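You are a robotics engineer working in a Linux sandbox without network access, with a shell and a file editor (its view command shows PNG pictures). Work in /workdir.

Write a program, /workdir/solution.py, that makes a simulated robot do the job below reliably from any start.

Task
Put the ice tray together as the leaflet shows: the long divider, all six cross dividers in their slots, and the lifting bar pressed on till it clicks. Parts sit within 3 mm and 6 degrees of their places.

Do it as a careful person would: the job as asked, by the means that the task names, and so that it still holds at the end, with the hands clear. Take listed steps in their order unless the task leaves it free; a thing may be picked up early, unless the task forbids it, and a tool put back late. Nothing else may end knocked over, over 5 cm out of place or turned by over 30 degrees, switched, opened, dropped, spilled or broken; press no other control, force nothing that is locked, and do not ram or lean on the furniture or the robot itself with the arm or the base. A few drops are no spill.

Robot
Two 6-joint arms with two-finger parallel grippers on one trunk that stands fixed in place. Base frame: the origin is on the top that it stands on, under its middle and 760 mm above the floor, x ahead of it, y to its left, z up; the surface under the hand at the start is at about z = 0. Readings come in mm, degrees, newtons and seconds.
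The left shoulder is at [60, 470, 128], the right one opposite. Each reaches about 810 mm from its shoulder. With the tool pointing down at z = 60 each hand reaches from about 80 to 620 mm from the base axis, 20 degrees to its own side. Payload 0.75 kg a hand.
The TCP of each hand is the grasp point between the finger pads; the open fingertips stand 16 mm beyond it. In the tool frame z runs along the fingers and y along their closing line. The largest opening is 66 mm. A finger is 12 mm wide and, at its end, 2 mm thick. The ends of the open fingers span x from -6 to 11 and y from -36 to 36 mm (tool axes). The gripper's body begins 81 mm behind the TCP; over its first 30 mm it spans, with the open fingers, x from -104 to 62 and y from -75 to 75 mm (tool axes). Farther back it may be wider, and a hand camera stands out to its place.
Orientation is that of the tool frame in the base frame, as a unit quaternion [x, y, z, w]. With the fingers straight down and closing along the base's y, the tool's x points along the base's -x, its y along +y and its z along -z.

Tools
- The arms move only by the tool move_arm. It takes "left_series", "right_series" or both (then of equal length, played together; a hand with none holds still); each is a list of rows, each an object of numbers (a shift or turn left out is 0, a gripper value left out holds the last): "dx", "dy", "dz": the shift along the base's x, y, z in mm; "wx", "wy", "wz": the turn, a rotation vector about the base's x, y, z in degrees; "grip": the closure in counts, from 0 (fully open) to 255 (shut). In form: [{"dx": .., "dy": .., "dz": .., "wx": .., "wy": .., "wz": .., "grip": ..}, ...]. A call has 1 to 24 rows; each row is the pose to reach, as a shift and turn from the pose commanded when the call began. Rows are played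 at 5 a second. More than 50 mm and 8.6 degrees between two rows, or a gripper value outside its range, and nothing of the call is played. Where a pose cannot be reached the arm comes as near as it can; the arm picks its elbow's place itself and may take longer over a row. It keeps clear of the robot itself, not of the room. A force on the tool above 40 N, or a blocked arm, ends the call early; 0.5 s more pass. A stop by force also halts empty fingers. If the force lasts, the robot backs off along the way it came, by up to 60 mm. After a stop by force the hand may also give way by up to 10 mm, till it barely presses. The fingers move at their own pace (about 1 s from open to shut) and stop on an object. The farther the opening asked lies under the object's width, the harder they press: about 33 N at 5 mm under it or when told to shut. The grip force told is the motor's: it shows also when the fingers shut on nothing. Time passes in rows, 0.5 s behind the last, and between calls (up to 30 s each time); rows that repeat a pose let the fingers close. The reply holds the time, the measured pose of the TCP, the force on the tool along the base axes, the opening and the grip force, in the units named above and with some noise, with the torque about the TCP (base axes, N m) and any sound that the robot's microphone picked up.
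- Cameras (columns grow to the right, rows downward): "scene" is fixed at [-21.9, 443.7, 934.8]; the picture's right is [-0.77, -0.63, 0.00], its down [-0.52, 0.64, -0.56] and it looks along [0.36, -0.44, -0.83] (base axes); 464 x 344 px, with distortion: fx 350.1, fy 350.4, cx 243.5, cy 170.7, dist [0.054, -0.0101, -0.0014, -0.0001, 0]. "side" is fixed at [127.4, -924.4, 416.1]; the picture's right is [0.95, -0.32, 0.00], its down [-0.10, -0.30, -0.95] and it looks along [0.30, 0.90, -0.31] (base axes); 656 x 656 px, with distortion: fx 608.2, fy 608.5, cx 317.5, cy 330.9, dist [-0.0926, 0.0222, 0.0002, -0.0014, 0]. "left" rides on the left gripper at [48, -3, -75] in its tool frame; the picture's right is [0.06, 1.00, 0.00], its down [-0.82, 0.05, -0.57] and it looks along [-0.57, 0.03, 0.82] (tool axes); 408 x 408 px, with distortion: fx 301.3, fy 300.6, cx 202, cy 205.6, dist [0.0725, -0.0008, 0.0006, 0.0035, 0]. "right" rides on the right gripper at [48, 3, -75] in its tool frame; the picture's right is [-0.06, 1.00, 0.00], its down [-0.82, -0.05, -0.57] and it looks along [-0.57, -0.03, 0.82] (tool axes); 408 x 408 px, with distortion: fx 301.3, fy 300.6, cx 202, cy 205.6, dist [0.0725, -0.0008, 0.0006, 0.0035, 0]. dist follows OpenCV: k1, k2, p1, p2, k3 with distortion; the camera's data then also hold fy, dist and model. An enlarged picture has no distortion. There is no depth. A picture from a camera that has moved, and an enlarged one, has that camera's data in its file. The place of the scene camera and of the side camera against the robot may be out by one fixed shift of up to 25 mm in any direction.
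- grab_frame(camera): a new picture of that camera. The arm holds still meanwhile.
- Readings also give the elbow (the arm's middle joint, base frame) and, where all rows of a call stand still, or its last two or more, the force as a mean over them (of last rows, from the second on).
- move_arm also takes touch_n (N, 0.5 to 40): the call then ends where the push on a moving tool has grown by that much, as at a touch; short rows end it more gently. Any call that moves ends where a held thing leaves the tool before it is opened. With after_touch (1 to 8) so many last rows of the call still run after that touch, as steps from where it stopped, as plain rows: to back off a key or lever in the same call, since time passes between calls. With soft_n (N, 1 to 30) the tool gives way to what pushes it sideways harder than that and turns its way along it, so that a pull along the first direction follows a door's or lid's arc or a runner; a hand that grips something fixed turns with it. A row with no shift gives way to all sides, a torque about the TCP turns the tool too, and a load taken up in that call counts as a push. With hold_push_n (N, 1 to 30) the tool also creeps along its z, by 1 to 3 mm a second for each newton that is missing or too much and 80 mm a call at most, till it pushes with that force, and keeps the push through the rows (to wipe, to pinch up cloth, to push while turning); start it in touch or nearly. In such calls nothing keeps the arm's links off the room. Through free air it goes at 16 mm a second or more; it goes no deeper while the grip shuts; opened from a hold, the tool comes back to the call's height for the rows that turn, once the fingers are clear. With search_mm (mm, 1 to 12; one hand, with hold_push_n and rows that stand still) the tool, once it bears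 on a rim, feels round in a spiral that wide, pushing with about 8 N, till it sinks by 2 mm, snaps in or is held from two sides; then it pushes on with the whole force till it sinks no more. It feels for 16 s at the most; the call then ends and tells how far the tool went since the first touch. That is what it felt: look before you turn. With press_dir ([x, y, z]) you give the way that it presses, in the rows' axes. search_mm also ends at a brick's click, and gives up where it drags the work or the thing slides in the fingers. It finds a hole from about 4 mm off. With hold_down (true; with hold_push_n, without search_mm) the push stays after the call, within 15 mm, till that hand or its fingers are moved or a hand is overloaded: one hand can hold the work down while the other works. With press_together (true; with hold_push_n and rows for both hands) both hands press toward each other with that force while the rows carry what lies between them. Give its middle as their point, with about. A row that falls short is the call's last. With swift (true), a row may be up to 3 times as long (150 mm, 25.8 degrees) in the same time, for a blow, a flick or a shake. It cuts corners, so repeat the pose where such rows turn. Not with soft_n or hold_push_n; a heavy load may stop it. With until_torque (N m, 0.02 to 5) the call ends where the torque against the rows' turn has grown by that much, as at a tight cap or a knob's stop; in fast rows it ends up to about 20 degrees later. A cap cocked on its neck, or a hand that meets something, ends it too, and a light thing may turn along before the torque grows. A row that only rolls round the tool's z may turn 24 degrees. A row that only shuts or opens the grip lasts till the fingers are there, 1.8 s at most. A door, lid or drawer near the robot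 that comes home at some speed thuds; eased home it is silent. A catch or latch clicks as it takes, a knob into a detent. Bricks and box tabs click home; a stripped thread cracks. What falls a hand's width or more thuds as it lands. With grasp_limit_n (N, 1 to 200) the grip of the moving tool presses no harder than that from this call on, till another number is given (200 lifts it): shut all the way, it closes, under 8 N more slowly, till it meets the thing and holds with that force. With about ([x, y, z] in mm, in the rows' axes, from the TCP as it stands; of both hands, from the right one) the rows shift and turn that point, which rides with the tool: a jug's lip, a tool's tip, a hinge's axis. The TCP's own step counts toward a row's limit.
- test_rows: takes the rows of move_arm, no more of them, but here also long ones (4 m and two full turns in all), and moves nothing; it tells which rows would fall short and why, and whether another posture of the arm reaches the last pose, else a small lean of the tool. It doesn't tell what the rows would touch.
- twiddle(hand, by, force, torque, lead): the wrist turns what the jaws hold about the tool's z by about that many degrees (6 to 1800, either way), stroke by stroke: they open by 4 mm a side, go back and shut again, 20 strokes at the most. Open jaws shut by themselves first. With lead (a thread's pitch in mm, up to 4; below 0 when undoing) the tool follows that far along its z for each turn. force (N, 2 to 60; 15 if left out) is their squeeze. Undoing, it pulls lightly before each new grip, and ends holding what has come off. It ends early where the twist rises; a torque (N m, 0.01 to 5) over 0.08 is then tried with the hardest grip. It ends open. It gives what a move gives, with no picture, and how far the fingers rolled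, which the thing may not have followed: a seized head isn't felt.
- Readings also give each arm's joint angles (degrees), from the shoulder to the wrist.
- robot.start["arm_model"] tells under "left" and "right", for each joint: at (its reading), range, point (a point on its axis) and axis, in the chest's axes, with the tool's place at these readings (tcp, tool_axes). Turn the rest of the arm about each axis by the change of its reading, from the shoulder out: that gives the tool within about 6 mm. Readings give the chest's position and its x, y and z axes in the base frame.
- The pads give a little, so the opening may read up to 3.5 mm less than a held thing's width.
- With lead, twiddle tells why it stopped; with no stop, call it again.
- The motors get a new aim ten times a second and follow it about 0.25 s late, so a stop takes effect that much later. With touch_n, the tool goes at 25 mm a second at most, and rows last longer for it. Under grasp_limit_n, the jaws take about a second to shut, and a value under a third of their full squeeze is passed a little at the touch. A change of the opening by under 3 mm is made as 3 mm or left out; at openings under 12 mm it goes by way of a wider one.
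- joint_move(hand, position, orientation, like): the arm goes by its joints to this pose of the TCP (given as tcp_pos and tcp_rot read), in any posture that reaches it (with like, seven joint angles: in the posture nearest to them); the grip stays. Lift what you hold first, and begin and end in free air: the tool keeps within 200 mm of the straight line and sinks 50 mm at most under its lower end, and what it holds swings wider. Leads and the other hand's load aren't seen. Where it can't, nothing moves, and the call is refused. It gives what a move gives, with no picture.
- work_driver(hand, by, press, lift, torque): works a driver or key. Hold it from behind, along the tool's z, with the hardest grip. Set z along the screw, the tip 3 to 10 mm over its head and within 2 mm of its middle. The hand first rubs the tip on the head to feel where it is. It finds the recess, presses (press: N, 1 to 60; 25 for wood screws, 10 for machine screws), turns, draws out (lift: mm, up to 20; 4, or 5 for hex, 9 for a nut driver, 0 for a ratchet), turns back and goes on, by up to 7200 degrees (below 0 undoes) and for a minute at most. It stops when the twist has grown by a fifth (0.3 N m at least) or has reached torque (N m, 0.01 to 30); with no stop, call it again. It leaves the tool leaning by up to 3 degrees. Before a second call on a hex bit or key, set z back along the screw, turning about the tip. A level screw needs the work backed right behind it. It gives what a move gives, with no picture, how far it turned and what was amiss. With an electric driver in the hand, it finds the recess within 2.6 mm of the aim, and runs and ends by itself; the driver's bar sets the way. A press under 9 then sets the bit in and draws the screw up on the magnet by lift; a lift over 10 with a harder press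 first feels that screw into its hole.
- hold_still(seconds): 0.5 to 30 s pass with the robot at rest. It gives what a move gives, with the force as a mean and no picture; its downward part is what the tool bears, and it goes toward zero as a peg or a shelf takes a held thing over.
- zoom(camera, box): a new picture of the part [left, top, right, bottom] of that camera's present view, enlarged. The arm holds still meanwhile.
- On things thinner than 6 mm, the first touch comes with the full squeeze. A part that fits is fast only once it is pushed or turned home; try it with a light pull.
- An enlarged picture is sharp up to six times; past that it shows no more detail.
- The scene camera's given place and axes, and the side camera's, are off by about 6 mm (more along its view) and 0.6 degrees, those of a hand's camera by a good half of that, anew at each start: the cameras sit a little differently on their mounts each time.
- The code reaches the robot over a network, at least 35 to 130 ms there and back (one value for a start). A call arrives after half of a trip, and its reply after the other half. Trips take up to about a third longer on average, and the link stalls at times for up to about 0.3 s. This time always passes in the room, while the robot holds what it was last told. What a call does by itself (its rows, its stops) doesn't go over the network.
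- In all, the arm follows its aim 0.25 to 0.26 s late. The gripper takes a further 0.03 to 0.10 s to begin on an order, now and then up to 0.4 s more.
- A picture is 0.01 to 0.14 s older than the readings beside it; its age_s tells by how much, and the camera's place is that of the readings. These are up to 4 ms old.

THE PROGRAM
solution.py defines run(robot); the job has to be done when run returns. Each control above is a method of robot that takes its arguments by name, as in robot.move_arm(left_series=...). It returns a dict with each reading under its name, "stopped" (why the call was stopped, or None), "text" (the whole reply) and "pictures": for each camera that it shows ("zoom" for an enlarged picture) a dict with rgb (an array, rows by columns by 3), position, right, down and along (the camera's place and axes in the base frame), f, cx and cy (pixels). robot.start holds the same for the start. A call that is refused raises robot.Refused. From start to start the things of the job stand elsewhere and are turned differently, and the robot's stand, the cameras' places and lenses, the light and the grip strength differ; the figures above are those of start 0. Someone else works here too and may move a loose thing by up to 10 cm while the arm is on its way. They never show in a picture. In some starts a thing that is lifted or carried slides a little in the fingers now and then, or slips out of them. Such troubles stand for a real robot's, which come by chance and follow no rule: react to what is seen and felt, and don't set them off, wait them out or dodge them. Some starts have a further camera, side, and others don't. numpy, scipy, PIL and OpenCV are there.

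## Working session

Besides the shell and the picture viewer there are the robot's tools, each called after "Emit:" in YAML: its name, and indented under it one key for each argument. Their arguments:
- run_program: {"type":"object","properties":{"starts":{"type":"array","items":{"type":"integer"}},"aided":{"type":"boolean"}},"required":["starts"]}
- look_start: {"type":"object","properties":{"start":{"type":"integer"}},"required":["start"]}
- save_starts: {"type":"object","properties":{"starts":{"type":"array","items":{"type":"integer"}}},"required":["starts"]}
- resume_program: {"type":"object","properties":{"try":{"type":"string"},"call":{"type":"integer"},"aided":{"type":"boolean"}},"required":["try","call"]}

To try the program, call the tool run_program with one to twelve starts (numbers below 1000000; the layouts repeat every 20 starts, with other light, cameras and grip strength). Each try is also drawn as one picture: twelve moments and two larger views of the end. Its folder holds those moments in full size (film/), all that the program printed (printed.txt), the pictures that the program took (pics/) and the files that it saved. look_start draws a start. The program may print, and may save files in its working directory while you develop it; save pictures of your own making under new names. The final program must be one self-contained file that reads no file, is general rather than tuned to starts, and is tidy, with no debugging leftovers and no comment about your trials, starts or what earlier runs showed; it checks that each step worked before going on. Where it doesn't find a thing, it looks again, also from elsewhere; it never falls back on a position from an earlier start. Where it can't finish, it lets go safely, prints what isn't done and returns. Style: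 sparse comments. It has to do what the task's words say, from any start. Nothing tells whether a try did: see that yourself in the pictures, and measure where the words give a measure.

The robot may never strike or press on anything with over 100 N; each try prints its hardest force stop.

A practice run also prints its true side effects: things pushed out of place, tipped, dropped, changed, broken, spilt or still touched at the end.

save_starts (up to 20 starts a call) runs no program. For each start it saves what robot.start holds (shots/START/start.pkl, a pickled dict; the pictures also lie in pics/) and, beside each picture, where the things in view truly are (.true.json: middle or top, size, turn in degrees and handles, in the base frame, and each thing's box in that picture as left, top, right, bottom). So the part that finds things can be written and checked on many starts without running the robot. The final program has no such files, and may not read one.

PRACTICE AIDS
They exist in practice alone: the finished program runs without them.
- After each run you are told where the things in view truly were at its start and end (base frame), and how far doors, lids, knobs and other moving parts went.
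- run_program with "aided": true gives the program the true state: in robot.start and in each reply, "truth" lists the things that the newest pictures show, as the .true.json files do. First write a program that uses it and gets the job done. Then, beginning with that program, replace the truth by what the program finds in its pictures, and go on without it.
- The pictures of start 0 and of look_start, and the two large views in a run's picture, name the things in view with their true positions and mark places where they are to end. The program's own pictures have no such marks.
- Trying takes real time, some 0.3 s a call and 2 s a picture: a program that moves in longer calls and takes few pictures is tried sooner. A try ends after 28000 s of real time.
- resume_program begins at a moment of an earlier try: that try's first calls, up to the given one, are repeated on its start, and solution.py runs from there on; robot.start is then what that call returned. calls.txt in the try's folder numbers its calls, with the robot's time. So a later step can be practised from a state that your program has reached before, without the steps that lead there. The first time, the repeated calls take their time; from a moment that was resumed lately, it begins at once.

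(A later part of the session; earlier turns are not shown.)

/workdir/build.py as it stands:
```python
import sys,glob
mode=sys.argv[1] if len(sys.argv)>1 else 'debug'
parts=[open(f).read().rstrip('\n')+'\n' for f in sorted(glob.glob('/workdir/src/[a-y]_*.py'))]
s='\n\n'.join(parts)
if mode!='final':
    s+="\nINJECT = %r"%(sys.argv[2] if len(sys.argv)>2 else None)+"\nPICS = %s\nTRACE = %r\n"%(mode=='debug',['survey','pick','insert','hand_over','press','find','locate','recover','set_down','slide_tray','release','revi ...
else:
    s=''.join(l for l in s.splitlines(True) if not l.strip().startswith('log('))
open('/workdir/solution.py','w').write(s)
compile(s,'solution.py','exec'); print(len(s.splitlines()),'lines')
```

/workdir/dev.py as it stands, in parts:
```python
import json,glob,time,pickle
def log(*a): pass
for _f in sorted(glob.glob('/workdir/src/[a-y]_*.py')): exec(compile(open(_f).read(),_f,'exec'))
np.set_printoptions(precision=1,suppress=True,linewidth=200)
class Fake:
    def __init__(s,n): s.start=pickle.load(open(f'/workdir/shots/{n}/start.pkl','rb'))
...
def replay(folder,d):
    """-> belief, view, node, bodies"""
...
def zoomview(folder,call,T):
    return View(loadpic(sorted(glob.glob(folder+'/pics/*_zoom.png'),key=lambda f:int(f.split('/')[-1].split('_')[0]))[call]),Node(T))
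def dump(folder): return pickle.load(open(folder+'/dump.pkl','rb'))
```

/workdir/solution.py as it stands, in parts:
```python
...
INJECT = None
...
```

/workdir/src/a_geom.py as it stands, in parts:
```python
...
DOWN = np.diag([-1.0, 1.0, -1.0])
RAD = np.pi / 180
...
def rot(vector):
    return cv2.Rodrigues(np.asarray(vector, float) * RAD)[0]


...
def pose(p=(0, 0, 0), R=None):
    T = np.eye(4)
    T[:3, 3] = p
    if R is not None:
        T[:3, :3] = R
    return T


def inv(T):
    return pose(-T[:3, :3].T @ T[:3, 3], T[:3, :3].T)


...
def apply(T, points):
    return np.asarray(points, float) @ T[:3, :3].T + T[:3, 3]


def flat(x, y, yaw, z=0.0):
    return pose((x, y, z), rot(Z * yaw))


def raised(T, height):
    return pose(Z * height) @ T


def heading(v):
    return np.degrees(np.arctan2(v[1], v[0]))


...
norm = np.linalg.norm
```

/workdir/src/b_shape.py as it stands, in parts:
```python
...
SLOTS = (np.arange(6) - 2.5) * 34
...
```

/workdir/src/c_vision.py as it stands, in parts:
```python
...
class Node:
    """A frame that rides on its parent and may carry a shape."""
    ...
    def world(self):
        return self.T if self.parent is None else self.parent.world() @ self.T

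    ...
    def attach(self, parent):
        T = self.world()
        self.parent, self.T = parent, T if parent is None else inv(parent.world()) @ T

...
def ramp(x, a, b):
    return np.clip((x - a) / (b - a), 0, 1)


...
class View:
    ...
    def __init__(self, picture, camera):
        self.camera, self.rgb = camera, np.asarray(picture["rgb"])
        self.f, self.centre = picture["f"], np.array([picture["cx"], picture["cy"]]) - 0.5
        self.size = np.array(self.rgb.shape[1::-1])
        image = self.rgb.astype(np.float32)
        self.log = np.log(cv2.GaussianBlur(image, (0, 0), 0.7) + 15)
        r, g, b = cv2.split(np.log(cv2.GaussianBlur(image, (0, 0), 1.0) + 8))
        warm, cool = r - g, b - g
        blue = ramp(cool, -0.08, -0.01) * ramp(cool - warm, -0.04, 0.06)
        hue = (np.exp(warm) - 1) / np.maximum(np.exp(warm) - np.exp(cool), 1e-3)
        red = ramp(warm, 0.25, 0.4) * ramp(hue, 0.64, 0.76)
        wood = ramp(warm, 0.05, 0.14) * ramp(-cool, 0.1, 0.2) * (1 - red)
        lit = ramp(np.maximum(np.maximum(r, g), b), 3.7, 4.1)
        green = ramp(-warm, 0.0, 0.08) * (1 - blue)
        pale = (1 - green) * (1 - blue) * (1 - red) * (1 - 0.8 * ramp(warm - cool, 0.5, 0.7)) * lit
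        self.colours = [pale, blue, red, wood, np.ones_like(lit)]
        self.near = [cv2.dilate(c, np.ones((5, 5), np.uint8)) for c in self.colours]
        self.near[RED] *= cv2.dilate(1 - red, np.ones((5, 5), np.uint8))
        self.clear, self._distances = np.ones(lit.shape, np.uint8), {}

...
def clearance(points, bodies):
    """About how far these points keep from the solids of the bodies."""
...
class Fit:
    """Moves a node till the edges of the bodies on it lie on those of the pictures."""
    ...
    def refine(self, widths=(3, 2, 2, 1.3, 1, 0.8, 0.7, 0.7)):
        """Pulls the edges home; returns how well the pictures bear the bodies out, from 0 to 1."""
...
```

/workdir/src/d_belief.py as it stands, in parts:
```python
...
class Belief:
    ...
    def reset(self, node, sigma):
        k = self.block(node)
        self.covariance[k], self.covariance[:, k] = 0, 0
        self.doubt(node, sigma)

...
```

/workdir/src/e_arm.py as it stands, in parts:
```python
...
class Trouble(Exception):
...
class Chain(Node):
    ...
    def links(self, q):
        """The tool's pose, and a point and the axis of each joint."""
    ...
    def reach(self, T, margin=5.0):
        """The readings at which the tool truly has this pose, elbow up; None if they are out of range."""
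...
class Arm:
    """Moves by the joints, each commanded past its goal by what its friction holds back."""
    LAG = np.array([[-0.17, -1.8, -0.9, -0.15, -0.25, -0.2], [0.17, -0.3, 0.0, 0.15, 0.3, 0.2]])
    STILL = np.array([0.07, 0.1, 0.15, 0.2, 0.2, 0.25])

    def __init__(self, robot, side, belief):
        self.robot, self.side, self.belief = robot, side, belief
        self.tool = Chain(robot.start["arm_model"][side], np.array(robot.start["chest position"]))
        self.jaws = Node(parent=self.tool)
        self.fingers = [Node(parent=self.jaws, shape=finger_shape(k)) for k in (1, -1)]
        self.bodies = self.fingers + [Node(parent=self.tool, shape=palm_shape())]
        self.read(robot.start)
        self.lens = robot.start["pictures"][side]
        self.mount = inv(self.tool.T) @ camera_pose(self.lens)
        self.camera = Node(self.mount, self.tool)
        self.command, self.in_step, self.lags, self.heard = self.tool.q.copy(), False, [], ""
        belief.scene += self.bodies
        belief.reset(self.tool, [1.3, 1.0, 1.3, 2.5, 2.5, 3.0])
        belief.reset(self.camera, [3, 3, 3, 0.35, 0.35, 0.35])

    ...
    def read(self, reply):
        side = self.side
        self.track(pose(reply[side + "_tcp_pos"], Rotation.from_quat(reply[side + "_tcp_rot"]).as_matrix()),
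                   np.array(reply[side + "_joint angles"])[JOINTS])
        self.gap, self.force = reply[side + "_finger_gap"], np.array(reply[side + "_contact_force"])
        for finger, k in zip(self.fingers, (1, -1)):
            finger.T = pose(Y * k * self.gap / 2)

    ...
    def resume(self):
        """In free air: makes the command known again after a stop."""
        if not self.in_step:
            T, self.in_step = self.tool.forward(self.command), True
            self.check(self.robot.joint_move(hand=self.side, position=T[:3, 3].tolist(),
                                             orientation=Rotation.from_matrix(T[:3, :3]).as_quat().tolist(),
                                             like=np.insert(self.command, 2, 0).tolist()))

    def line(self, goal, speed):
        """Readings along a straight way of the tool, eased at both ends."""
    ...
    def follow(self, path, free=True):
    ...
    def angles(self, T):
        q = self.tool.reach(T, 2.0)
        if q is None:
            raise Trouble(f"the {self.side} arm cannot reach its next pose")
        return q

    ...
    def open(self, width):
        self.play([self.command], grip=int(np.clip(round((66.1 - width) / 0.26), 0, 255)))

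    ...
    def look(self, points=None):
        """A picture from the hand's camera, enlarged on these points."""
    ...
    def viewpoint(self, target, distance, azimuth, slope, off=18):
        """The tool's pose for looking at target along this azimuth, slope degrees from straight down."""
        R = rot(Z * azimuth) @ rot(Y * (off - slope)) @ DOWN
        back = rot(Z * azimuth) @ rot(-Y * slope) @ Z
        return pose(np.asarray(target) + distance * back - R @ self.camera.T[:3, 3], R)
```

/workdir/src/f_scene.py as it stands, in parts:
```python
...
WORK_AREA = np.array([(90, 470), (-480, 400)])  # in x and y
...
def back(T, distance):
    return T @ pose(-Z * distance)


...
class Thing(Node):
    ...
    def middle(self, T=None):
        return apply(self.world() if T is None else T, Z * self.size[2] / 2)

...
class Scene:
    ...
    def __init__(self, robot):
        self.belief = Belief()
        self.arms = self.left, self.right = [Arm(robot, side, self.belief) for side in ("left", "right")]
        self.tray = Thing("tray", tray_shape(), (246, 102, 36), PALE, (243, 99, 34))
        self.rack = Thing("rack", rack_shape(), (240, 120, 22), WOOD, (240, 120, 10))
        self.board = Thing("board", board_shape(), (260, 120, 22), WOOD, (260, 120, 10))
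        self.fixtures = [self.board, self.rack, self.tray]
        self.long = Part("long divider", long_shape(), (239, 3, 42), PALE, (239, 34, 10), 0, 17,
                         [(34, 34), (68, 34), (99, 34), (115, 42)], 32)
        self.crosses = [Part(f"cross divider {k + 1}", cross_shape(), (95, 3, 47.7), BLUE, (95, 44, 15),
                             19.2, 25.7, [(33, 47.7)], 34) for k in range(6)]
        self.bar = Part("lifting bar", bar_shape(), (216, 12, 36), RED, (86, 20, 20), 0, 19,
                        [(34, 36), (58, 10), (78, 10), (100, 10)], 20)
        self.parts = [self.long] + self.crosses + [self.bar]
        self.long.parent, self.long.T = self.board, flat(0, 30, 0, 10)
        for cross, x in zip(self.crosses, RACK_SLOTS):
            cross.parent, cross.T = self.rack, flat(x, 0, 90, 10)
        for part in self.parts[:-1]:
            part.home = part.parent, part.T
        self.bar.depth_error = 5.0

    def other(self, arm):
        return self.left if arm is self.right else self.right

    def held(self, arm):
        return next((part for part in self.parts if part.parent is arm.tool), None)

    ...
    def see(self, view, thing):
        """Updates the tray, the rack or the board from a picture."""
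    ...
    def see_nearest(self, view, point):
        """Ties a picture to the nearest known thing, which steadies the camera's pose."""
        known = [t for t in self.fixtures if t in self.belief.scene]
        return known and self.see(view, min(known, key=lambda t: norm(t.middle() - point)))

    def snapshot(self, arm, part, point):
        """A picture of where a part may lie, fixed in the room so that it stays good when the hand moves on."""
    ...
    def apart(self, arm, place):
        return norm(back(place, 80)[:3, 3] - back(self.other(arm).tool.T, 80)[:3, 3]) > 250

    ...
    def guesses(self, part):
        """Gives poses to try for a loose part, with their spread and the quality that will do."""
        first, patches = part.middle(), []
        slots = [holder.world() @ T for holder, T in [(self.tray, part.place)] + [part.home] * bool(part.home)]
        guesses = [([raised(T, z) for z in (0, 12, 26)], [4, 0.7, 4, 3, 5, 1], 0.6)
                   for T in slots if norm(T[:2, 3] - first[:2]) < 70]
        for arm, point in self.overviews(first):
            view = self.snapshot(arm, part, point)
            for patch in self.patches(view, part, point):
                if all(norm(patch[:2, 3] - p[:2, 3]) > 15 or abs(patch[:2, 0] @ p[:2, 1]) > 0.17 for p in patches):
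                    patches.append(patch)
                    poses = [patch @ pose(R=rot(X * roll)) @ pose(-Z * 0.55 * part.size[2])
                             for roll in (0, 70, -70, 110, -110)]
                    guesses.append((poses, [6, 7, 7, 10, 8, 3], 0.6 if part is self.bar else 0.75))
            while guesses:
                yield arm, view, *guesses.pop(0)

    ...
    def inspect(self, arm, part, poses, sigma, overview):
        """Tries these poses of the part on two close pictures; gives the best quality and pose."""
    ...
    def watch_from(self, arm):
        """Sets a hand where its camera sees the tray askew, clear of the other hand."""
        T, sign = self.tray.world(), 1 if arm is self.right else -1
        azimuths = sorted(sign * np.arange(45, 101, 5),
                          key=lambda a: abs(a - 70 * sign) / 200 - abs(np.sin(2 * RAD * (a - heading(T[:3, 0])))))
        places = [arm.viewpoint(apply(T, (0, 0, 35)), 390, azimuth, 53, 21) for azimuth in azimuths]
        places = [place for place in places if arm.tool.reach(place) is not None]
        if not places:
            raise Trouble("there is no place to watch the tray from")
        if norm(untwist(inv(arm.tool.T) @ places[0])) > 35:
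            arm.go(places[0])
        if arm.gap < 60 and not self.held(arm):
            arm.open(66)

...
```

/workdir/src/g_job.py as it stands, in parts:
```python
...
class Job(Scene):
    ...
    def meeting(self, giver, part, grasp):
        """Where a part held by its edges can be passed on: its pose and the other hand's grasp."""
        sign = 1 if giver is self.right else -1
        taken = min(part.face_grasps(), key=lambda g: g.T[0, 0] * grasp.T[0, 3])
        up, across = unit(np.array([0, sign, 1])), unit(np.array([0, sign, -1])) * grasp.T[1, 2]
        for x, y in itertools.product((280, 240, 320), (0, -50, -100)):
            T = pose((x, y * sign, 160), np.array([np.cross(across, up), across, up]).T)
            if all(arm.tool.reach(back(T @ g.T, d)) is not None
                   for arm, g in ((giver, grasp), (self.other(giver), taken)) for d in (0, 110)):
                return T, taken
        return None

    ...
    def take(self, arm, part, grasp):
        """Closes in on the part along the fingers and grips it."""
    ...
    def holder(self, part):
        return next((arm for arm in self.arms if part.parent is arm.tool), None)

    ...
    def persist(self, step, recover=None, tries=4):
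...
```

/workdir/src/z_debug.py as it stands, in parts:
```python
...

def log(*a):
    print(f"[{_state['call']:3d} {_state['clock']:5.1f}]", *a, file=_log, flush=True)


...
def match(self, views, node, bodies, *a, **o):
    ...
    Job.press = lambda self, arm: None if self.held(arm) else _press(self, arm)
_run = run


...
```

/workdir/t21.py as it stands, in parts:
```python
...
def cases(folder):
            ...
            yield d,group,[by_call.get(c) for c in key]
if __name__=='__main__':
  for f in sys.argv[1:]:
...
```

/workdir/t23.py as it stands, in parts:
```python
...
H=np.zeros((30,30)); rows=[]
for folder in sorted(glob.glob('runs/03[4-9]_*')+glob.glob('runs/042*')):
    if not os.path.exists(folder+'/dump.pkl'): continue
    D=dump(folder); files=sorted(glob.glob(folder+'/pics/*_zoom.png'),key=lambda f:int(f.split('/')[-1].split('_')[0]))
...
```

```bash
cd /workdir && grep -n "red = " src/*.py && cat > t24.py <<'EOF'
import sys,os
exec(open('t21.py').read().split("if __name__")[0])
src=open('src/c_vision.py').read()
OLD="red = ramp(warm, 0.25, 0.4) * ramp(hue, 0.64, 0.76)"
assert OLD in src
VAR={'old':OLD,
 'a':"red = np.maximum(ramp(warm, 0.25, 0.4) * ramp(hue, 0.64, 0.76), ramp(warm, 0.66, 0.78) * ramp(hue, 0.54, 0.6))",
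 'b':"red = ramp(warm, 0.25, 0.4) * ramp(hue + 0.45 * np.clip(warm - 0.55, 0, 0.3), 0.64, 0.74)"}
flip=pose(Z*36,rot(X*180))
def rate(b,node,bodies,T,sigma,views):
    node.T=T; b.reset(node,sigma)
    T=b.match(views,node,bodies,tries=2)[1]; qs=[]
    for v in views:
        node.T=T; qs.append(Fit([v],node,bodies,b.scene,np.diag([2.5]*3+[.25]*3)).refine((2,1.5,1,.7)))
    pts=apply(T,bodies[0].shape.points[::5])
    sunk=-min(clearance(pts,[n for n in b.scene if n not in bodies and len(n.shape.solids)>2]),pts[:,2].min())
    return sum(qs)/3-0.45*ramp(sunk,2.5,5),T
k=int(sys.argv[1]); folders=[f for f in sorted(glob.glob('runs/03[479]_*')+glob.glob('runs/042*')) if os.path.exists(f+'/dump.pkl')][k::2]
for folder in folders:
    for d,group,ties in list(cases(folder))[:1]:
        b,view,node,bodies=replay(folder,d)
        fix={kk[0]:n for n,(kk,*_) in zip(b.scene,d['scene'])}
        B=fix['board'].world(); out=[]
        for name,tied in (('old',0),('a',1),('b',1)):
            exec(compile(src.replace(OLD,VAR[name]),'v','exec'))
            views=[zoomview(folder,c,fix[t['name']].world()@inv(t['found'])@t['camera'] if tied and t else T) for (c,T),t in zip(d['views'],ties)]
            found=[rate(b,node,bodies,e['node'],[6,7,7,10,8,3],views) for e in group[:5]]
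            for change in (flip,pose(X*216/7),pose(-X*216/7),flip):
                q,T=max(found,key=lambda f:f[0])
                if .3<q<.93: found.append(rate(b,node,bodies,T@change,[5,2,3,5,2,2],views))
            q,T=max(found,key=lambda f:f[0])
            rival=max([f[0] for f in found if f[1][:3,2]@T[:3,2]<.97]+[0])
            e=inv(B)@T
            out.append(f"{name} {q:.2f} ({rival:.2f}) {e[:3,3].round().astype(int)} r{np.degrees(np.arccos(e[2,2])):.0f}")
        print(folder[5:],' | '.join(out),flush=True)
EOF
export OMP_NUM_THREADS=1 OPENBLAS_NUM_THREADS=1; (timeout 570 python3 t24.py 0 > /tmp/t24_0.txt &  timeout 570 python3 t24.py 1 > /tmp/t24_1.txt; wait); sort /tmp/t24_0.txt /tmp/t24_1.txt
```

```text
src/c_vision.py:57:        red = ramp(warm, 0.25, 0.4) * ramp(hue, 0.64, 0.76)
034_start82 old 0.94 (0.41) [-27 -65  16] r101 | a 0.95 (0.41) [-27 -65  16] r101 | b 0.94 (0.42) [-27 -65  16] r101
034_start83 old 0.94 (0.46) [ 46 -91   6] r73 | a 0.94 (0.48) [ 46 -91   6] r73 | b 0.94 (0.48) [ 46 -91   6] r73
034_start84 old 0.58 (0.38) [  0 -27  15] r4 | a 0.72 (0.42) [  0 -33  16] r4 | b 0.71 (0.61) [  0 -32  16] r4
034_start85 old 0.68 (0.47) [  0 -30  17] r1 | a 0.89 (0.59) [  0 -30  17] r0 | b 0.89 (0.58) [  0 -30  16] r1
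034_start86 old 0.72 (0.57) [  1 -28  14] r1 | a 0.81 (0.59) [  1 -29  16] r1 | b 0.80 (0.59) [  1 -29  16] r0
034_start87 old 0.60 (0.47) [  1 -32  22] r6 | a 0.83 (0.55) [  0 -29  19] r5 | b 0.84 (0.55) [  0 -30  19] r3
034_start88 old 0.72 (0.50) [  0 -31  19] r2 | a 0.82 (0.56) [  0 -29  18] r2 | b 0.86 (0.56) [  0 -30  18] r0
034_start89 old 0.86 (0.32) [18 52 22] r116 | a 0.87 (0.31) [18 53 20] r114 | b 0.86 (0.31) [18 53 20] r114
034_start90 old 0.94 (0.76) [-11 -13  16] r70 | a 0.94 (0.76) [-11 -14  16] r71 | b 0.93 (0.75) [-10 -14  16] r71
034_start91 old 0.62 (0.50) [ 58 -15   9] r3 | a 0.86 (0.51) [ 58 -15   9] r4 | b 0.86 (0.51) [ 58 -15   9] r3
037_start100 old 0.64 (0.51) [  3 -32  23] r2 | a 0.72 (0.53) [  5 -30  20] r2 | b 0.73 (0.53) [  5 -30  19] r1
037_start101 old 0.88 (0.46) [ 45 -93   6] r74 | a 0.87 (0.45) [ 45 -94   7] r75 | b 0.87 (0.44) [ 45 -94   7] r74
037_start102 old 0.97 (0.53) [-28 -65  16] r101 | a 0.96 (0.65) [-27 -65  15] r101 | b 0.96 (0.65) [-27 -65  15] r101
037_start103 old 0.86 (0.49) [ 43 -92   7] r75 | a 0.85 (0.50) [ 44 -91   6] r69 | b 0.85 (0.51) [ 44 -91   6] r69
037_start104 old 0.69 (0.55) [  0 -30  16] r1 | a 0.82 (0.53) [  0 -30  17] r1 | b 0.79 (0.54) [  1 -30  16] r0
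037_start105 old 0.53 (0.51) [  0 -30  16] r2 | a 0.76 (0.56) [  0 -30  15] r1 | b 0.76 (0.56) [  0 -30  15] r1
037_start106 old 0.64 (0.56) [  4 -27  13] r5 | a 0.69 (0.60) [  3 -30  16] r1 | b 0.68 (0.60) [  3 -30  16] r1
037_start107 old 0.71 (0.60) [  0 -31  15] r3 | a 0.78 (0.60) [  0 -32  16] r4 | b 0.78 (0.61) [  0 -31  16] r3
037_start108 old 0.59 (0.37) [  2 -29  15] r5 | a 0.78 (0.57) [  5 -30  17] r2 | b 0.78 (0.57) [  5 -30  17] r2
037_start109 old 0.85 (0.31) [19 52 22] r115 | a 0.85 (0.33) [19 53 21] r114 | b 0.86 (0.32) [19 53 21] r114
039_start107 old 0.70 (0.42) [  0 -32  14] r5 | a 0.74 (0.60) [  1 -31  16] r2 | b 0.72 (0.61) [  1 -29  15] r2
039_start110 old 0.92 (0.74) [-11 -14  14] r70 | a 0.94 (0.78) [-10 -14  16] r71 | b 0.94 (0.78) [-10 -14  16] r72
039_start111 old 0.64 (0.41) [ 58 -16   9] r2 | a 0.81 (0.53) [ 57 -15   9] r2 | b 0.81 (0.53) [ 57 -16   9] r2
039_start112 old 0.68 (0.28) [ 72 -39  15] r90 | a 0.72 (0.27) [ 72 -39  16] r89 | b 0.73 (0.27) [ 72 -39  16] r89
039_start113 old 0.87 (0.36) [55 52 20] r113 | a 0.86 (0.38) [53 53 21] r114 | b 0.86 (0.38) [54 53 20] r112
039_start114 old 0.36 (0.18) [ 47 -15  25] r109 | a 0.74 (0.51) [ 47 -44   9] r1 | b 0.75 (0.49) [ 47 -45   8] r1
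039_start115 old 0.61 (0.47) [  2 -17  14] r24 | a 0.71 (0.63) [  0 -32  15] r4 | b 0.71 (0.63) [ -1 -32  15] r4
039_start116 old 0.84 (0.62) [14 20 16] r89 | a 0.91 (0.70) [14 20 16] r89 | b 0.91 (0.70) [14 20 16] r89
039_start117 old 0.55 (0.42) [ -1 -30  15] r1 | a 0.89 (0.55) [  0 -30  16] r1 | b 0.92 (0.57) [  0 -30  16] r1
039_start118 old 0.91 (0.45) [ -6 -60  16] r105 | a 0.90 (0.37) [ -6 -60  16] r106 | b 0.90 (0.37) [ -6 -59  16] r106
039_start119 old 0.86 (0.71) [ 60 -56  16] r111 | a 0.92 (0.46) [ 61 -53  20] r111 | b 0.92 (0.47) [ 61 -53  19] r111
042_start137 old 0.55 (0.43) [  2 -28  13] r4 | a 0.88 (0.60) [ -1 -30  16] r2 | b 0.87 (0.59) [ -1 -30  16] r2
```

```bash
cd /workdir && python3 - <<'EOF'
exec(open('dev.py').read())
r=Fake(0); j=Job(r)
for a in j.arms:
    T,p,ax=a.tool.links(a.tool.q); print(a.side,a.tool.q,'\n',p,'\n',T[:3,3], a.tool.limits.tolist())
EOF
cat src/e_arm.py | sed -n 125,215p; grep -n "apart\|watch_from" src/*.py
```

```text
        return total / weight

    def play(self, commands, grip=None):
        """Runs through these joint commands."""
        path = [self.command]
        for q in commands:
            step = untwist(inv(self.tool.forward(path[-1])) @ self.tool.forward(q))
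            path += list(np.linspace(path[-1], q, 2 + int(max(norm(step[:3]) / 45, norm(step[3:]) / 7.8)))[1:])
        for k in range(1, len(path), 24):
            start, rows = self.tool.forward(self.command), []
            for T in map(self.tool.forward, path[k:k + 24]):
                step = np.r_[T[:3, 3] - start[:3, 3], rotvec(T[:3, :3] @ start[:3, :3].T)]
                rows.append(dict(zip(KEYS, map(float, step)), **({} if grip is None else {"grip": grip})))
            self.command = path[k:k + 24][-1]
            self.check(self.robot.move_arm(**{self.side + "_series": rows}))

    def check(self, reply):
        self.read(reply)
        self.in_step &= not reply["stopped"]
        self.heard += str(reply.get("heard", ""))
        if reply["stopped"]:
            self.command = self.tool.q + self.lag(self.tool.q).mean(0)
            if "left the tool" in reply["stopped"]:
                raise Trouble(f"the part slipped out of the {self.side} hand")
            raise Knock(f"the {self.side} arm was {reply['stopped']}")

    def resume(self):
        """In free air: makes the command known again after a stop."""
        if not self.in_step:
            T, self.in_step = self.tool.forward(self.command), True
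            self.check(self.robot.joint_move(hand=self.side, position=T[:3, 3].tolist(),
                                             orientation=Rotation.from_matrix(T[:3, :3]).as_quat().tolist(),
                                             like=np.insert(self.command, 2, 0).tolist()))

    def line(self, goal, speed):
        """Readings along a straight way of the tool, eased at both ends."""
        tool, start = self.tool, self.tool.q
        first, last = tool.forward(start)[:3, 3], tool.forward(goal)[:3, 3]
        poses = [tool.forward(q) for q in np.linspace(start, goal, 9)]
        turn = 8 * max(norm(untwist(inv(a) @ b)[3:]) for a, b in zip(poses, poses[1:]))
        count = 1 + int(max(norm(last - first) / (0.2 * speed), turn / 7.5))
        times = np.arange(count + 1) / count
        if count > 3:
            times = np.r_[0, 0.35 / count, times[1:-1], 1 - 0.35 / count, 1]
        plain = start + np.outer(times, goal - start)
        path = [tool.solve(pose(first + (last - first) * t, tool.forward(q)[:3, :3]), q) for t, q in zip(times, plain)]
        return np.array(path) if all(q is not None and tool.allows(q, 1.0) for q in path) else plain

    def follow(self, path, free=True):
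        path = np.array(path)
        moving = np.ptp(path, axis=0) > self.STILL
        path[:, ~moving] = path[0, ~moving]
        ways = np.sign(np.diff(path, axis=0))
        lags = np.array([self.lag(q) for q in path])
        commands = path + lags.mean(1) + np.vstack([ways[:1], ways]) * (lags[:, 1] - lags[:, 0]) / 2
        self.play(commands)
        if free and norm(self.tool.forward(self.tool.q)[:3, 3] - self.tool.forward(path[-1])[:3, 3]) > 30:
            self.command, self.in_step = self.tool.q + self.lag(self.tool.q).mean(0), False
            raise Trouble(f"the {self.side} arm fell short")
        if free and norm(self.force) > 24:
            raise Trouble(f"the {self.side} hand met something")
        if free and self.in_step and norm(self.force) < 15:
            way = ways[-1]
            origin = np.where(way > 0, path.min(0), path.max(0))
            moved = (self.tool.q - origin) * way > 2 * self.STILL
            stuck = ~moved & ((path[-1] - origin) * way > 4 * self.STILL)
            self.lags.append((self.tool.q, way * (moved | stuck), self.command - self.tool.q + 0.3 * way * stuck))

    def angles(self, T):
        q = self.tool.reach(T, 2.0)
        if q is None:
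            raise Trouble(f"the {self.side} arm cannot reach its next pose")
        return q

    def go(self, T, speed=160.0, free=True):
        self.follow(self.line(self.angles(T), speed), free)

    def retreat(self, T):
        """Draws back to T, or up by the shoulder where T is out of reach."""
        q = self.tool.reach(T, 2.0)
        self.follow(self.line(self.tool.q - [0, 12, 0, 0, 0, 0] if q is None else q, 60), free=False)

    def wiggle(self, first, last, radius, turns):
        """Circles on its way from one pose to another, so that an edge finds its slot."""
        path = [self.tool.q]
        for t in np.linspace(0, 1, 6 * turns + 1)[1:]:
            offset = rot(Z * 360 * turns * t) @ X * radius * min(1, 5 * t, 5 * (1 - t))
            path.append(self.angles(pose(offset) @ first @ twist(t * untwist(inv(first) @ last))))
        self.follow(path, free=False)

    def settle(self, T, tolerance=1.2, rounds=5):
src/f_scene.py:180:                if arm.tool.reach(place) is not None and self.apart(arm, place):
src/f_scene.py:186:    def apart(self, arm, place):
src/f_scene.py:265:            if q is not None and abs(q[5]) < 135 and q[2] < 140 and inside and self.apart(arm, place):
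src/f_scene.py:302:    def watch_from(self, arm):
src/f_scene.py:318:        self.watch_from(arm)
src/f_scene.py:320:            self.watch_from(self.other(arm))
src/f_scene.py:322:            self.watch_from(arm)
src/g_job.py:74:        self.watch_from(watcher)
src/g_job.py:195:        self.watch_from(self.other(arm))
src/g_job.py:237:        self.watch_from(self.other(giver))
src/g_job.py:244:        self.watch_from(giver)
src/g_job.py:295:        self.watch_from(self.other(arm))
src/g_job.py:348:        self.watch_from(self.other(arm))
src/g_job.py:396:            if (all(arm.tool.reach(raised(tool, z)) is not None for z in (0, 90)) and self.apart(arm, tool)
src/g_job.py:415:            if low or not (part or self.apart(arm, arm.tool.T)):
src/g_job.py:419:                self.watch_from(arm)
src/g_job.py:523:            self.watch_from(arm)
src/z_debug.py:135:        self.watch_from(self.other(self.holder(part)))Traceback (most recent call last):
  File "<stdin>", line 2, in <module>
  File "/workdir/src/g_job.py", line 6, in __init__
    self.troubles = Trouble, robot.Refused, np.linalg.LinAlgError
                             ^^^^^^^^^^^^^
AttributeError: 'Fake' object has no attribute 'Refused'
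```

```bash
cd /workdir && sed -i 's/^class Fake:/class Fake:\n    Refused=KeyError/' dev.py && python3 - <<'EOF'
exec(open('dev.py').read())
r=Fake(0); j=Job(r)
for a in j.arms:
    T,p,ax=a.tool.links(a.tool.q); print(a.side,a.tool.q,'\n',p,'\n',T[:3,3], a.tool.limits.tolist())
EOF
cat runs/025_start54/printed.txt runs/026_start55/printed.txt runs/029_start69/printed.txt | cut -c1-160; for r in 025_start54 026_start55 029_start69; do grep -v '^\[.*\] m[0-9]' runs/$r/log.txt | grep -B7 "fell short" | head -9 | cut -c1-170; done
```

```text
left [ 13.9  -9.3  86.9   0.  103.   13.7] 
 [[ 60.  470.   80. ]
 [ 60.  470.  128. ]
 [ 69.9 467.5 433.7]
 [259.5 420.7 476.9]
 [354.3 397.2 498.4]
 [353.3 397.4 393.7]] 
 [352.6 397.6 298.7] [[-175.0, 175.0], [-104.0, 70.0], [2.0, 178.0], [-175.0, 175.0], [-105.0, 126.0], [-175.0, 175.0]]
right [ 64.   42.2  27.8   0.1 110.9  63.8] 
 [[  60.  -470.    80. ]
 [  60.  -470.   128. ]
 [ 167.8 -249.3  310.3]
 [ 250.4  -80.4  378.6]
 [ 291.7    4.1  412.7]
 [ 290.7    2.5  308. ]] 
 [290.    1.2 213. ] [[-175.0, 175.0], [-104.0, 70.0], [2.0, 178.0], [-175.0, 175.0], [-105.0, 126.0], [-175.0, 175.0]]
Trying again: the right arm was stopped (injected drop).
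Trying again: the left arm was stopped (stopped in row 21 (left hand): the arm was blocked (hand on something outside); the commanded pose is now the measured o
Trying again: the left arm was stopped (stopped in row 6 (left hand): the arm was blocked (hand on something outside); the commanded pose is now the measured on
Trying again: the long divider is not where it was.
Trying again: the left arm fell short.
Trying again: the long divider is upside down.
Trying again: the left arm fell short.
Trying again: the left arm fell short.
Trying again: the tray is not to be seen.
Could not assemble the tray: the tray is not to be seen.
Not done: long divider, cross divider 6, cross divider 5, cross divider 4, cross divider 3, cross divider 2, cross divider 1, lifting bar.
Trying again: there is no room to move the tray.
Trying again: the right arm was stopped (injected drop).
Trying again: the left arm was stopped (injected drop).
Trying again: the right arm cannot reach its next pose.
Trying again: the cross divider 2 did not go home.
Trying again: the tray is not where it was.
Trying again: the cross divider 2 did not go home.
Trying again: the cross divider 2 did not go home.
Trying again: the cross divider 2 did not go home.
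Trying again: the tray is not where it was.
Trying again: the right arm fell short.
Could not assemble the tray: it found no way there; nothing moved.
Not done: cross divider 2, cross divider 3, cross divider 4, cross divider 5, cross divider 6, lifting bar.
Trying again: the tray is not where it was.
Trying again: the left hand did not get the grip it meant.
Trying again: the cross divider 5 is not where it was.
Trying again: the cross divider 5 is not where it was.
Trying again: the right arm fell short.
Trying again: the cross divider 5 is not where it was.
Trying again: the right hand did not get the grip it meant.
Trying again: the cross divider 5 is not where it was.
Trying again: the cross divider 5 is not where it was.
Trying again: the cross divider 5 is not where it was.
Could not assemble the tray: the cross divider 5 is not where it was.
Not done: cross divider 5, cross divider 6, lifting bar.
[257 675.5] TROUBLE the long divider is not where it was
[257 675.5] > withdraw
[259 685.2] > recover long divider 
[260 685.2] > find board 
[263 691.1] > locate long divider
[271 709.8] inspect [-0.24, -0.23, -0.23, -0.2, -0.25] (array([154.1, 453.7,  19.1]), array([ 4.2, -7.3, -5.4]))
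[275 731.4] inspect [-0.27, -0.22, -0.23, -0.19, -0.24] (array([141.8, 437.6,  24.1]), array([ 2.8, -7.3, -6.2]))
[276 743.6] TROUBLE the left arm fell short
--
[757 1514.9] > insert cross divider 2
[761 1521.6] error [ 3.  31.2 55.9  0.6  0.8 -1.3] [-0.9  0.2 -0.7  0.4  0.5  0.3]
[765 1526.8] error [ 0.5 33.8 39.5 -0.1 -0.1 -0.2] [-0.6  0.1 -0.3  0.2  0.4  0.1]
[768 1531.8] error [ 0.7 33.9 41.5  0.2  0.   0. ] [-0.4  0.  -0.1  0.2  0.3  0.1]
[773 1539.0] TROUBLE the tray is not where it was
[773 1539.0] > withdraw
[775 1547.1] > recover cross divider 2 
[777 1550.8] TROUBLE the right arm fell short
[516 1095.2] inspect [-0.45, 0.01, 0.07, 0.03, 0.04] (array([ 379.1, -151.5,    8.8]), array([-9.3,  2.5,  2.8]))
[522 1115.4] inspect [-0.45, 0.0, 0.01, 0.0, 0.01] (array([ 371.9, -182. ,   24.7]), array([-2.2,  9.1, -3.4]))
[529 1135.4] inspect [-0.44, 0.02, 0.01, 0.01, 0.0] (array([334.6, 121.9,   7.1]), array([9. , 3.5, 2.7]))
[533 1149.4] inspect [-0.44, 0.04, 0.02, 0.03, 0.02] (array([362.8, 122.4,   2.3]), array([2.7, 8.7, 4.2]))
[533 1149.4] > pick cross divider 5
[533 1149.4] grasp (16.5, 'right', 8, False, array([-29.8,  14.5,  23.9])) (17.2, 'right', 8, False, array([-36.2,  14.5,  23.9])) (17.5, 'right', 8, False, array([36.2, 
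[538 1167.7] FORCE right [ -4.7 -15.   31.5] [228.2 -28.2  86.2]
[538 1167.7] TROUBLE the right arm fell short
```

```bash
cd /workdir && python3 - <<'EOF'
def sub(f,a,b,n=1):
    s=open(f).read(); assert s.count(a)==n,(f,a,s.count(a)); open(f,'w').write(s.replace(a,b))
c,e,f,g='src/c_vision.py','src/e_arm.py','src/f_scene.py','src/g_job.py'
sub(c,"        red = ramp(warm, 0.25, 0.4) * ramp(hue, 0.64, 0.76)\n",
"""        shaded_red = ramp(warm, 0.66, 0.78) * ramp(hue, 0.54, 0.6)
        red = np.maximum(ramp(warm, 0.25, 0.4) * ramp(hue, 0.64, 0.76), shaded_red)
""")
sub(e,'''    def go(self, T, speed=160.0, free=True):
        self.follow(self.line(self.angles(T), speed), free)
''','''    def balls(self, q):
        """Centres and radii of balls that enclose the arm at these readings."""
        T, points, _ = self.tool.links(q)
        hand = apply(T, [(0, 0, -150), (-15, 0, -100), (0, 0, -45), (0, 0, 0)])
        return np.vstack([*np.linspace(points[[1, 2]], points[[2, 4]], 5), hand]), np.r_[[55] * 10, 70, 95, 60, 40]

    def distance(self, q, partner_q):
        """How far the two arms keep from each other; height counts for less, so that they do not cross."""
        (a, ra), (b, rb) = self.balls(q), self.partner.balls(partner_q)
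        return (norm((a[:, None] - b) * [1, 1, 0.6], axis=2) - ra[:, None] - rb).min()

    def passes(self, path):
        distances = [self.distance(q, self.partner.tool.q) for q in path]
        log("distance", self.side, round(distances[0]), round(min(distances))) if min(distances) < 60 else None
        return min(distances) > min(self.MARGIN, distances[0] - 5)

    def has_room(self, T):
        """Whether the tool can take this pose, if need be with the other arm standing aside."""
        q = self.tool.reach(T)
        return q is not None and self.distance(q, self.partner.aside) > self.MARGIN + 20

    def stand_aside(self):
        path = self.line(self.aside, 160)
        if self.tool.T[2, 3] > 100 and self.passes(path):
            log("stand aside", self.side)
            self.follow(path)

    def go(self, T, speed=160.0, free=True):
        """Moves in a straight line; in free air the other arm makes way, unless it holds a part out to this one."""
        path = self.line(self.angles(T), speed)
        if free and not self.partner.offering and not self.passes(path):
            self.partner.stand_aside()
            if not self.passes(path):
                raise Trouble("the arms are in each other's way")
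        self.follow(path, free)
''')
sub(e,'''        path = np.array(path)
        moving =''','''        path, self.offering = np.array(path), False
        moving =''')
sub(e,'''0.2, 0.2, 0.25])
''','''0.2, 0.2, 0.25])
    MARGIN = 10.0
''')
sub(e,'''        belief.scene += self.bodies
''','''        self.partner, self.offering = None, False
        self.aside = self.tool.reach(pose(self.tool.points[0] * [1, 1, 0] + (220, 0, 280), DOWN))
        belief.scene += self.bodies
''')
s=open(f).read()
s=s.replace('''    def other(self, arm):
        return self.left if arm is self.right else self.right

''','')
import re
for fn in (f,g):
    t=s if fn==f else open(fn).read()
    t=t.replace("self.other(self.holder(part))","self.holder(part).partner")
    t=re.sub(r"self\.other\((\w+)\)",r"\1.partner",t)
    open(fn,'w').write(t)
sub('src/z_debug.py',"self.other(self.holder(part))","self.holder(part).partner")
sub(f,'''for side in ("left", "right")]
''','''for side in ("left", "right")]
        self.left.partner, self.right.partner = self.right, self.left
''')
EOF
grep -n "other(" src/*.py; sed -n 138,200p src/f_scene.py; sed -n 238,275p src/f_scene.py; sed -n 230,247p src/g_job.py; sed -n 400,422p src/g_job.py; sed -n 515,525p src/g_job.py
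```

```text
        self.show([part], False)

    def see(self, view, thing):
        """Updates the tray, the rack or the board from a picture."""
        before = thing.outline()
        self.belief.doubt(thing, [0.5, 0.5, 0, 0, 0, 0.2])
        seen = self.belief.measure(view, thing, self.marks(thing), np.array([10, 10, 0, 0, 0, 4]))
        # after a long shift, its row of slots may have been matched one off
        thing.lost |= norm(thing.outline() - before, axis=1).max() > 15
        return seen and not thing.lost

    def see_nearest(self, view, point):
        """Ties a picture to the nearest known thing, which steadies the camera's pose."""
        known = [t for t in self.fixtures if t in self.belief.scene]
        return known and self.see(view, min(known, key=lambda t: norm(t.middle() - point)))

    def snapshot(self, arm, part, point):
        """A picture of where a part may lie, fixed in the room so that it stays good when the hand moves on."""
        view = arm.look()
        self.see_nearest(view, np.r_[point[:2], 0])
        view.camera = Node(view.camera.world())
        for finger in arm.fingers:
            view.blank(apply(finger.world(), finger.shape.points))
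        if part is self.long:
            for k, (length, rim) in enumerate([(123, 49.6), (51, 121.8)] * 2):
                wall = corners(flat(0, 0, 90 * k), (-length, rim - 5, 0), (length, rim + 3, 38))
                view.blank(apply(self.tray.world(), wall))
        if part in self.crosses:  # the edges of the fitted parts would pass for its own
            for thing in self.load(self.tray):
                view.blank_edges(Sight(view, thing, self.obstacles(part), 2000))
        return view

    def overviews(self, first):
        """Brings a free hand over the point first, from two sides, and then over the whole work area."""
        spots = sorted(([290, y] for y in (-300, -150, 0, 150, 300)), key=lambda p: norm(p - first[:2]))
        for point, azimuth in [(first, 0), (first, 40)] + [(spot, 0) for spot in spots]:
            arm, sign = (self.left, -1) if point[1] > 0 else (self.right, 1)
            arm, sign = (arm.partner, -sign) if self.held(arm) else (arm, sign)
            for turn, slope in itertools.product((0, 35, 70), (20, 38)):
                place = arm.viewpoint((point[0], point[1], 0), 420, azimuth + turn * sign, slope, 20)
                if arm.tool.reach(place) is not None and self.apart(arm, place):
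                    arm.go(place)
                    arm.open(66)
                    yield arm, point
                    break

    def apart(self, arm, place):
        return norm(back(place, 80)[:3, 3] - back(arm.partner.tool.T, 80)[:3, 3]) > 250

    def area(self, point, reach=190):
        return np.clip(np.add.outer(point[:2], [-reach, reach]), WORK_AREA[:, :1], WORK_AREA[:, 1:]).ravel()

    def find(self, thing, first):
        """Looks for the tray, the rack or the board."""
        belief, last, known = self.belief, thing.T, thing in self.belief.scene
        bodies, found = self.marks(thing) if known else self.load(thing), [(0.0, last)]
        for arm, point in self.overviews(first):
            view, hands = arm.look(), self.left.bodies + self.right.bodies
            for guess in view.rectangles(view.colours[thing.colour], thing.patch, self.area(point), hands):
                turns = sorted((guess, guess @ TURNED), key=lambda T: -T[:3, 0] @ last[:3, 0])
                for thing.T in turns if thing is self.board and not known else turns[:1]:
                    belief.reset(thing, [7, 7, 0.3, 0.05, 0.05, 3])
                    found.append(belief.match([view], thing, bodies, tries=2) + (thing.T,))
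                yield arm, view, *guesses.pop(0)

    def locate(self, part):
        """Looks for a loose part: in its holder, in its slot, or lying anywhere."""
        if part.home and not part.grasp:
            part.parent, part.T = part.home
        self.lose(part)
        found = [(0.0, part.T)]
        for arm, view, poses, sigma, enough in self.guesses(part):
            found.append(self.inspect(arm, part, poses, sigma, view))
            if found[-1][0] >= enough:
                break
        quality, T = max(found, key=lambda f: f[0])
        if quality < 0.45:
            raise Trouble(f"the {part.name} is not to be seen")
        part.T, part.lost = T, False
        self.belief.reset(part, [2, 2, 2, 3, 1.5, 1])
        self.show([part])

    def inspect(self, arm, part, poses, sigma, overview):
        """Tries these poses of the part on two close pictures; gives the best quality and pose."""
        centre, places, views = part.middle(poses[0]), {}, [overview]
        for turn in range(0, 360, 15):
            place = arm.viewpoint(centre, 290, heading(poses[0][:3, 0]) + turn, 36, 24)
            q, inside = arm.tool.reach(place), np.all(back(place, 40)[:2, 3] < WORK_AREA[:, 1])
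            if q is not None and abs(q[5]) < 135 and q[2] < 140 and inside and self.apart(arm, place):
                places[turn] = place
        askew = 50 if part is self.long else 25
        pair = max(itertools.combinations(places, 2), default=places,
                   key=lambda p: min(abs(wrap(p[0] - p[1])), 110) - sum(abs(abs(wrap(a, 180)) - askew) for a in p) / 2.5)
        for turn in pair:
            arm.go(places[turn])
            views.append(self.snapshot(arm, part, centre))
        return self.best_pose(part, poses, sigma, views)

    def rate(self, part, T, sigma, views):
        """Fits the part to the pictures from this pose; gives how likely the result is, and the result."""
        last, part.T, scene, qualities = part.T, T, self.obstacles(part) + [part], []
        arm.open(part.grasp.opening + 6)
        arm.retreat(back(arm.tool.T, 110))

    def hand_over(self, part):
        """Passes a part that is held by its edges to the other hand, which takes it by its faces."""
        giver, grasp = self.holder(part), part.grasp
        T, taken = self.meeting(giver, part, grasp)
        self.watch_from(giver.partner)
        giver.go(T @ inv(part.T), 120)
        self.see_held(part, giver.look())
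        log("in hand", untwist(part.grasp.T @ part.T))
        self.take(giver.partner, part, taken)
        giver.open(grasp.opening)
        giver.go(back(giver.tool.T, 90), 80, free=False)
        self.watch_from(giver)
        self.see_held(part, self.holder(part).look())
        log("in hand", untwist(part.grasp.T @ part.T))

                return self.leave_part(part)
        raise Trouble(f"there is no room to put the {part.name} down")

    def withdraw(self):
        """After trouble: empty hands open, and both hands draw back."""
        for arm in sorted(self.arms, key=lambda a: bool(self.held(a))):
            part = self.held(arm)
            if part and arm.gap < max(1.0, part.grasp.width - 4):
                self.lose(part)
                part = None
            if not part and arm.gap < 65:
                arm.open(arm.gap + 16)
            if part and arm.tool.T[2, 3] < 85:
                self.draw_out(part)
            low = arm.tool.T[2, 3] < 125
            if low or not (part or self.apart(arm, arm.tool.T)):
                arm.retreat(raised(arm.tool.T, 140 - arm.tool.T[2, 3]) if part else back(arm.tool.T, 90))
            arm.resume()
            if not part:
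                self.watch_from(arm)

    def recover(self, regrip):
        """Takes stock again of the tray and of the next part."""
            self.persist(self.review)
            self.install()

    def let_go(self):
        self.withdraw()
        for part in filter(self.holder, self.parts):
            self.set_down(part)
        for arm in self.arms:
            self.watch_from(arm)
```

```bash
cd /workdir && python3 - <<'EOF'
def sub(f,a,b,n=1):
    s=open(f).read(); assert s.count(a)==n,(f,a,s.count(a)); open(f,'w').write(s.replace(a,b))
c,e,f,g='src/c_vision.py','src/e_arm.py','src/f_scene.py','src/g_job.py'
sub(f,'''        """Ties a picture to the nearest known thing, which steadies the camera's pose."""
        known = [t for t in self.fixtures if t in self.belief.scene]
        return known and self.see(view, min(known, key=lambda t: norm(t.middle() - point)))
''','''        """Steadies the camera's pose by the nearest known thing; gives that thing if it was seen."""
        thing = min((t for t in self.fixtures if t in self.belief.scene), key=lambda t: norm(t.middle() - point))
        return thing if self.see(view, thing) else None
''')
sub(f,'''        """A picture of where a part may lie, fixed in the room so that it stays good when the hand moves on."""
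        view = arm.look()
        self.see_nearest(view, np.r_[point[:2], 0])
        view.camera = Node(view.camera.world())
''','''        """A picture of where a part may lie, tied to a thing in it so that it stays good when the hand moves on."""
        view = arm.look()
        anchor = self.see_nearest(view, np.r_[point[:2], 0])
        view.camera = Node(view.camera.world())
        view.camera.attach(anchor)
''')
sub(f,'''    def overviews(self, first):
''','''    def free_arm(self, point):
        arm = self.left if point[1] > 0 else self.right
        return arm.partner if self.held(arm) else arm

    def overviews(self, first):
''')
sub(f,'''            arm, sign = (self.left, -1) if point[1] > 0 else (self.right, 1)
            arm, sign = (arm.partner, -sign) if self.held(arm) else (arm, sign)
''','''            arm = self.free_arm(point)
''')
sub(f,"azimuth + turn * sign, slope, 20)\n                if arm.tool.reach(place) is not None and self.apart(arm, place):",
      "azimuth + turn * arm.inward, slope, 20)\n                if arm.has_room(place):")
sub(f,'''    def apart(self, arm, place):
        return norm(back(place, 80)[:3, 3] - back(arm.partner.tool.T, 80)[:3, 3]) > 250

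''','')
sub(f,'''            found.append(self.inspect(arm, part, poses, sigma, view))
            if found[-1][0] >= enough:
                break
''','''            quality, T = self.inspect(arm, part, poses, sigma, view)
            confirmed = any(min(q, quality) > 0.52 and norm(part.middle(T) - part.middle(U)) < 8 for q, U in found)
            found.append((quality, T))
            if quality >= enough or (confirmed and part is self.bar):
                break
''')
sub(f,"0.6 if part is self.bar else 0.75","0.65 if part is self.bar else 0.75")
sub(f,'''[overview]
        for turn''','''[overview]
        arm = self.free_arm(centre) if abs(centre[1]) > 100 else arm
        for turn''')
sub(f,"if q is not None and abs(q[5]) < 135 and q[2] < 140 and inside and self.apart(arm, place):",
      "if inside and arm.has_room(place) and abs(q[5]) < 135 and q[2] < 140:")
sub(f,'''            views.append(self.snapshot(arm, part, centre))
''','''            views.append(self.snapshot(arm, part, centre))
        for view in views:
            view.camera.attach(None)
''')
sub(f,"T, sign = self.tray.world(), 1 if arm is self.right else -1","T, sign = self.tray.world(), arm.inward")
sub(g,"sign = 1 if giver is self.right else -1","sign = giver.inward")
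sub(e,"self.partner, self.offering = None, False",'self.partner, self.offering, self.inward = None, False, 1 if side == "right" else -1')
sub(g,'''        self.take(giver.partner, part, taken)
''','''        giver.offering = True
        self.take(giver.partner, part, taken)
''')
sub(g,'''if (all(arm.tool.reach(raised(tool, z)) is not None for z in (0, 90)) and self.apart(arm, tool)
''','''if (all(arm.has_room(raised(tool, z)) for z in (0, 90))
''')
sub(g,'''            part = self.held(arm)
            if part and arm.gap < max''','''            part, arm.offering = self.held(arm), False
            if part and arm.gap < max''')
sub(g,'''            low = arm.tool.T[2, 3] < 125
            if low or not (part or self.apart(arm, arm.tool.T)):
''','''            near = arm.distance(arm.tool.q, arm.partner.tool.q) < arm.MARGIN
            if arm.tool.T[2, 3] < 125 or (near and not part):
''')
sub(g,'''            arm.resume()
            if not part:
                self.watch_from(arm)
''','''            arm.resume()
        for arm in sorted(self.arms, key=lambda a: -a.inward * a.tool.T[1, 3]):
            if not self.held(arm):
                self.watch_from(arm)
''')
EOF
grep -n "apart\|see_nearest" src/*.py; python3 - <<'EOF'
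exec(open('/workdir/dev.py').read())
for n in (0,9):
    r=Fake(n); j=Job(r)
    for a in j.arms:
        T,p,ax=a.tool.links(a.aside); print(a.side,a.aside,p[2],T[:3,3], a.distance(a.tool.q,a.partner.tool.q))
    for yaw in range(-90,91,30):
        j.tray.T=flat(280,0,yaw); out=[]
        for a in j.arms:
            sign=a.inward; T=j.tray.world()
            az=sorted(sign*np.arange(45,101,5),key=lambda z: abs(z-70*sign)/200-abs(np.sin(2*RAD*(z-heading(T[:3,0])))))
            pl=[a.viewpoint(apply(T,(0,0,35)),390,z,53,21) for z in az]; pl=[p for p in pl if a.tool.reach(p) is not None]
            qw=a.tool.reach(pl[0]); o=a.partner; ds=[]
            for x in SLOTS:
                for turn in (90,-90):
                    for h in (45,135):
                        q=o.tool.reach(T@flat(x,0,turn)@pose((-16,0,h),DOWN))
                        if q is not None: ds.append(o.distance(q,qw))
            out.append(round(min(ds)))
        print(yaw,out)
EOF
```

```text
src/f_scene.py:149:    def see_nearest(self, view, point):
src/f_scene.py:157:        anchor = self.see_nearest(view, np.r_[point[:2], 0])
src/g_job.py:150:            self.see_nearest(view, part.middle())
left [  0.  -25.4 104.8   0.  100.6  -0. ] [-14.8 470.  424.6] [280. 470. 280.] 212.96697948763494
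right [ -0.  -25.4 104.8  -0.  100.7  -0. ] [ -14.9 -470.   424.6] [ 280. -470.  280.] 212.96697948763494
-90 [45, 46]
-60 [31, 58]
-30 [30, 58]
0 [42, 42]
30 [58, 30]
60 [58, 31]
90 [45, 46]
left [  0.  -25.4 104.8  -0.  100.6  -0. ] [-14.8 469.8 424.6] [280.  469.8 280. ] 193.78117358852705
right [  0.  -25.4 104.8  -0.  100.6  -0. ] [ -14.8 -470.2  424.5] [ 280.  -470.2  280. ] 193.78117358852705
-90 [46, 46]
-60 [31, 58]
-30 [30, 58]
0 [42, 42]
30 [58, 30]
60 [58, 31]
90 [46, 46]
```

```bash
cd /workdir && python3 - <<'EOF'
def sub(f,a,b,n=1):
    s=open(f).read(); assert s.count(a)==n,(f,a,s.count(a)); open(f,'w').write(s.replace(a,b))
e,g='src/e_arm.py','src/g_job.py'
sub(e,"    MARGIN = 10.0\n","")
sub(e,"min(self.MARGIN, distances[0] - 5)","min(0, distances[0] - 5)")
sub(e,"> self.MARGIN + 20","> 20")
sub(g,"arm.partner.tool.q) < arm.MARGIN","arm.partner.tool.q) < 0")
sub(e,'''        log("distance", self.side, round(distances[0]), round(min(distances))) if min(distances) < 60 else None''',
'''        log("distance", self.side, round(distances[0]), round(min(distances)), quiet=min(distances) > 40)''')
sub('src/z_debug.py','''def log(*a):
    print(''','''def log(*a, quiet=False):
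    quiet or print(''')
sub('dev.py','def log(*a): pass','def log(*a,**k): pass')
sub('src/z_debug.py','''_run = run
''','''if INJECT == "cross":
    def assemble(self):
        self.persist(self.prepare)
        rng = np.random.default_rng(int(self.tray.T[0, 3] * 100))
        n = 0
        while n < 50:
            arm = self.arms[rng.integers(2)]
            point = np.array([rng.uniform(130, 430), arm.inward * rng.uniform(-150, 250), 10])
            far = rng.random() < 0.4
            place = arm.viewpoint(point, 420, rng.uniform(-70, 70), 20, 20) if far else arm.viewpoint(point, 290, rng.uniform(0, 360), 36, 24)
            q = arm.tool.reach(place)
            if np.all(back(place, 40)[:2, 3] < WORK_AREA[:, 1]) and arm.has_room(place) and abs(q[5]) < 135 and q[2] < 140:
                n += 1
                log("visit", arm.side, place[:3, 3], "other at", arm.partner.tool.T[:3, 3])
                self.persist(lambda: arm.go(place))
    Job.assemble = assemble
_run = run
''')
EOF
python3 build.py nopics cross
```

```text
2059 lines
```

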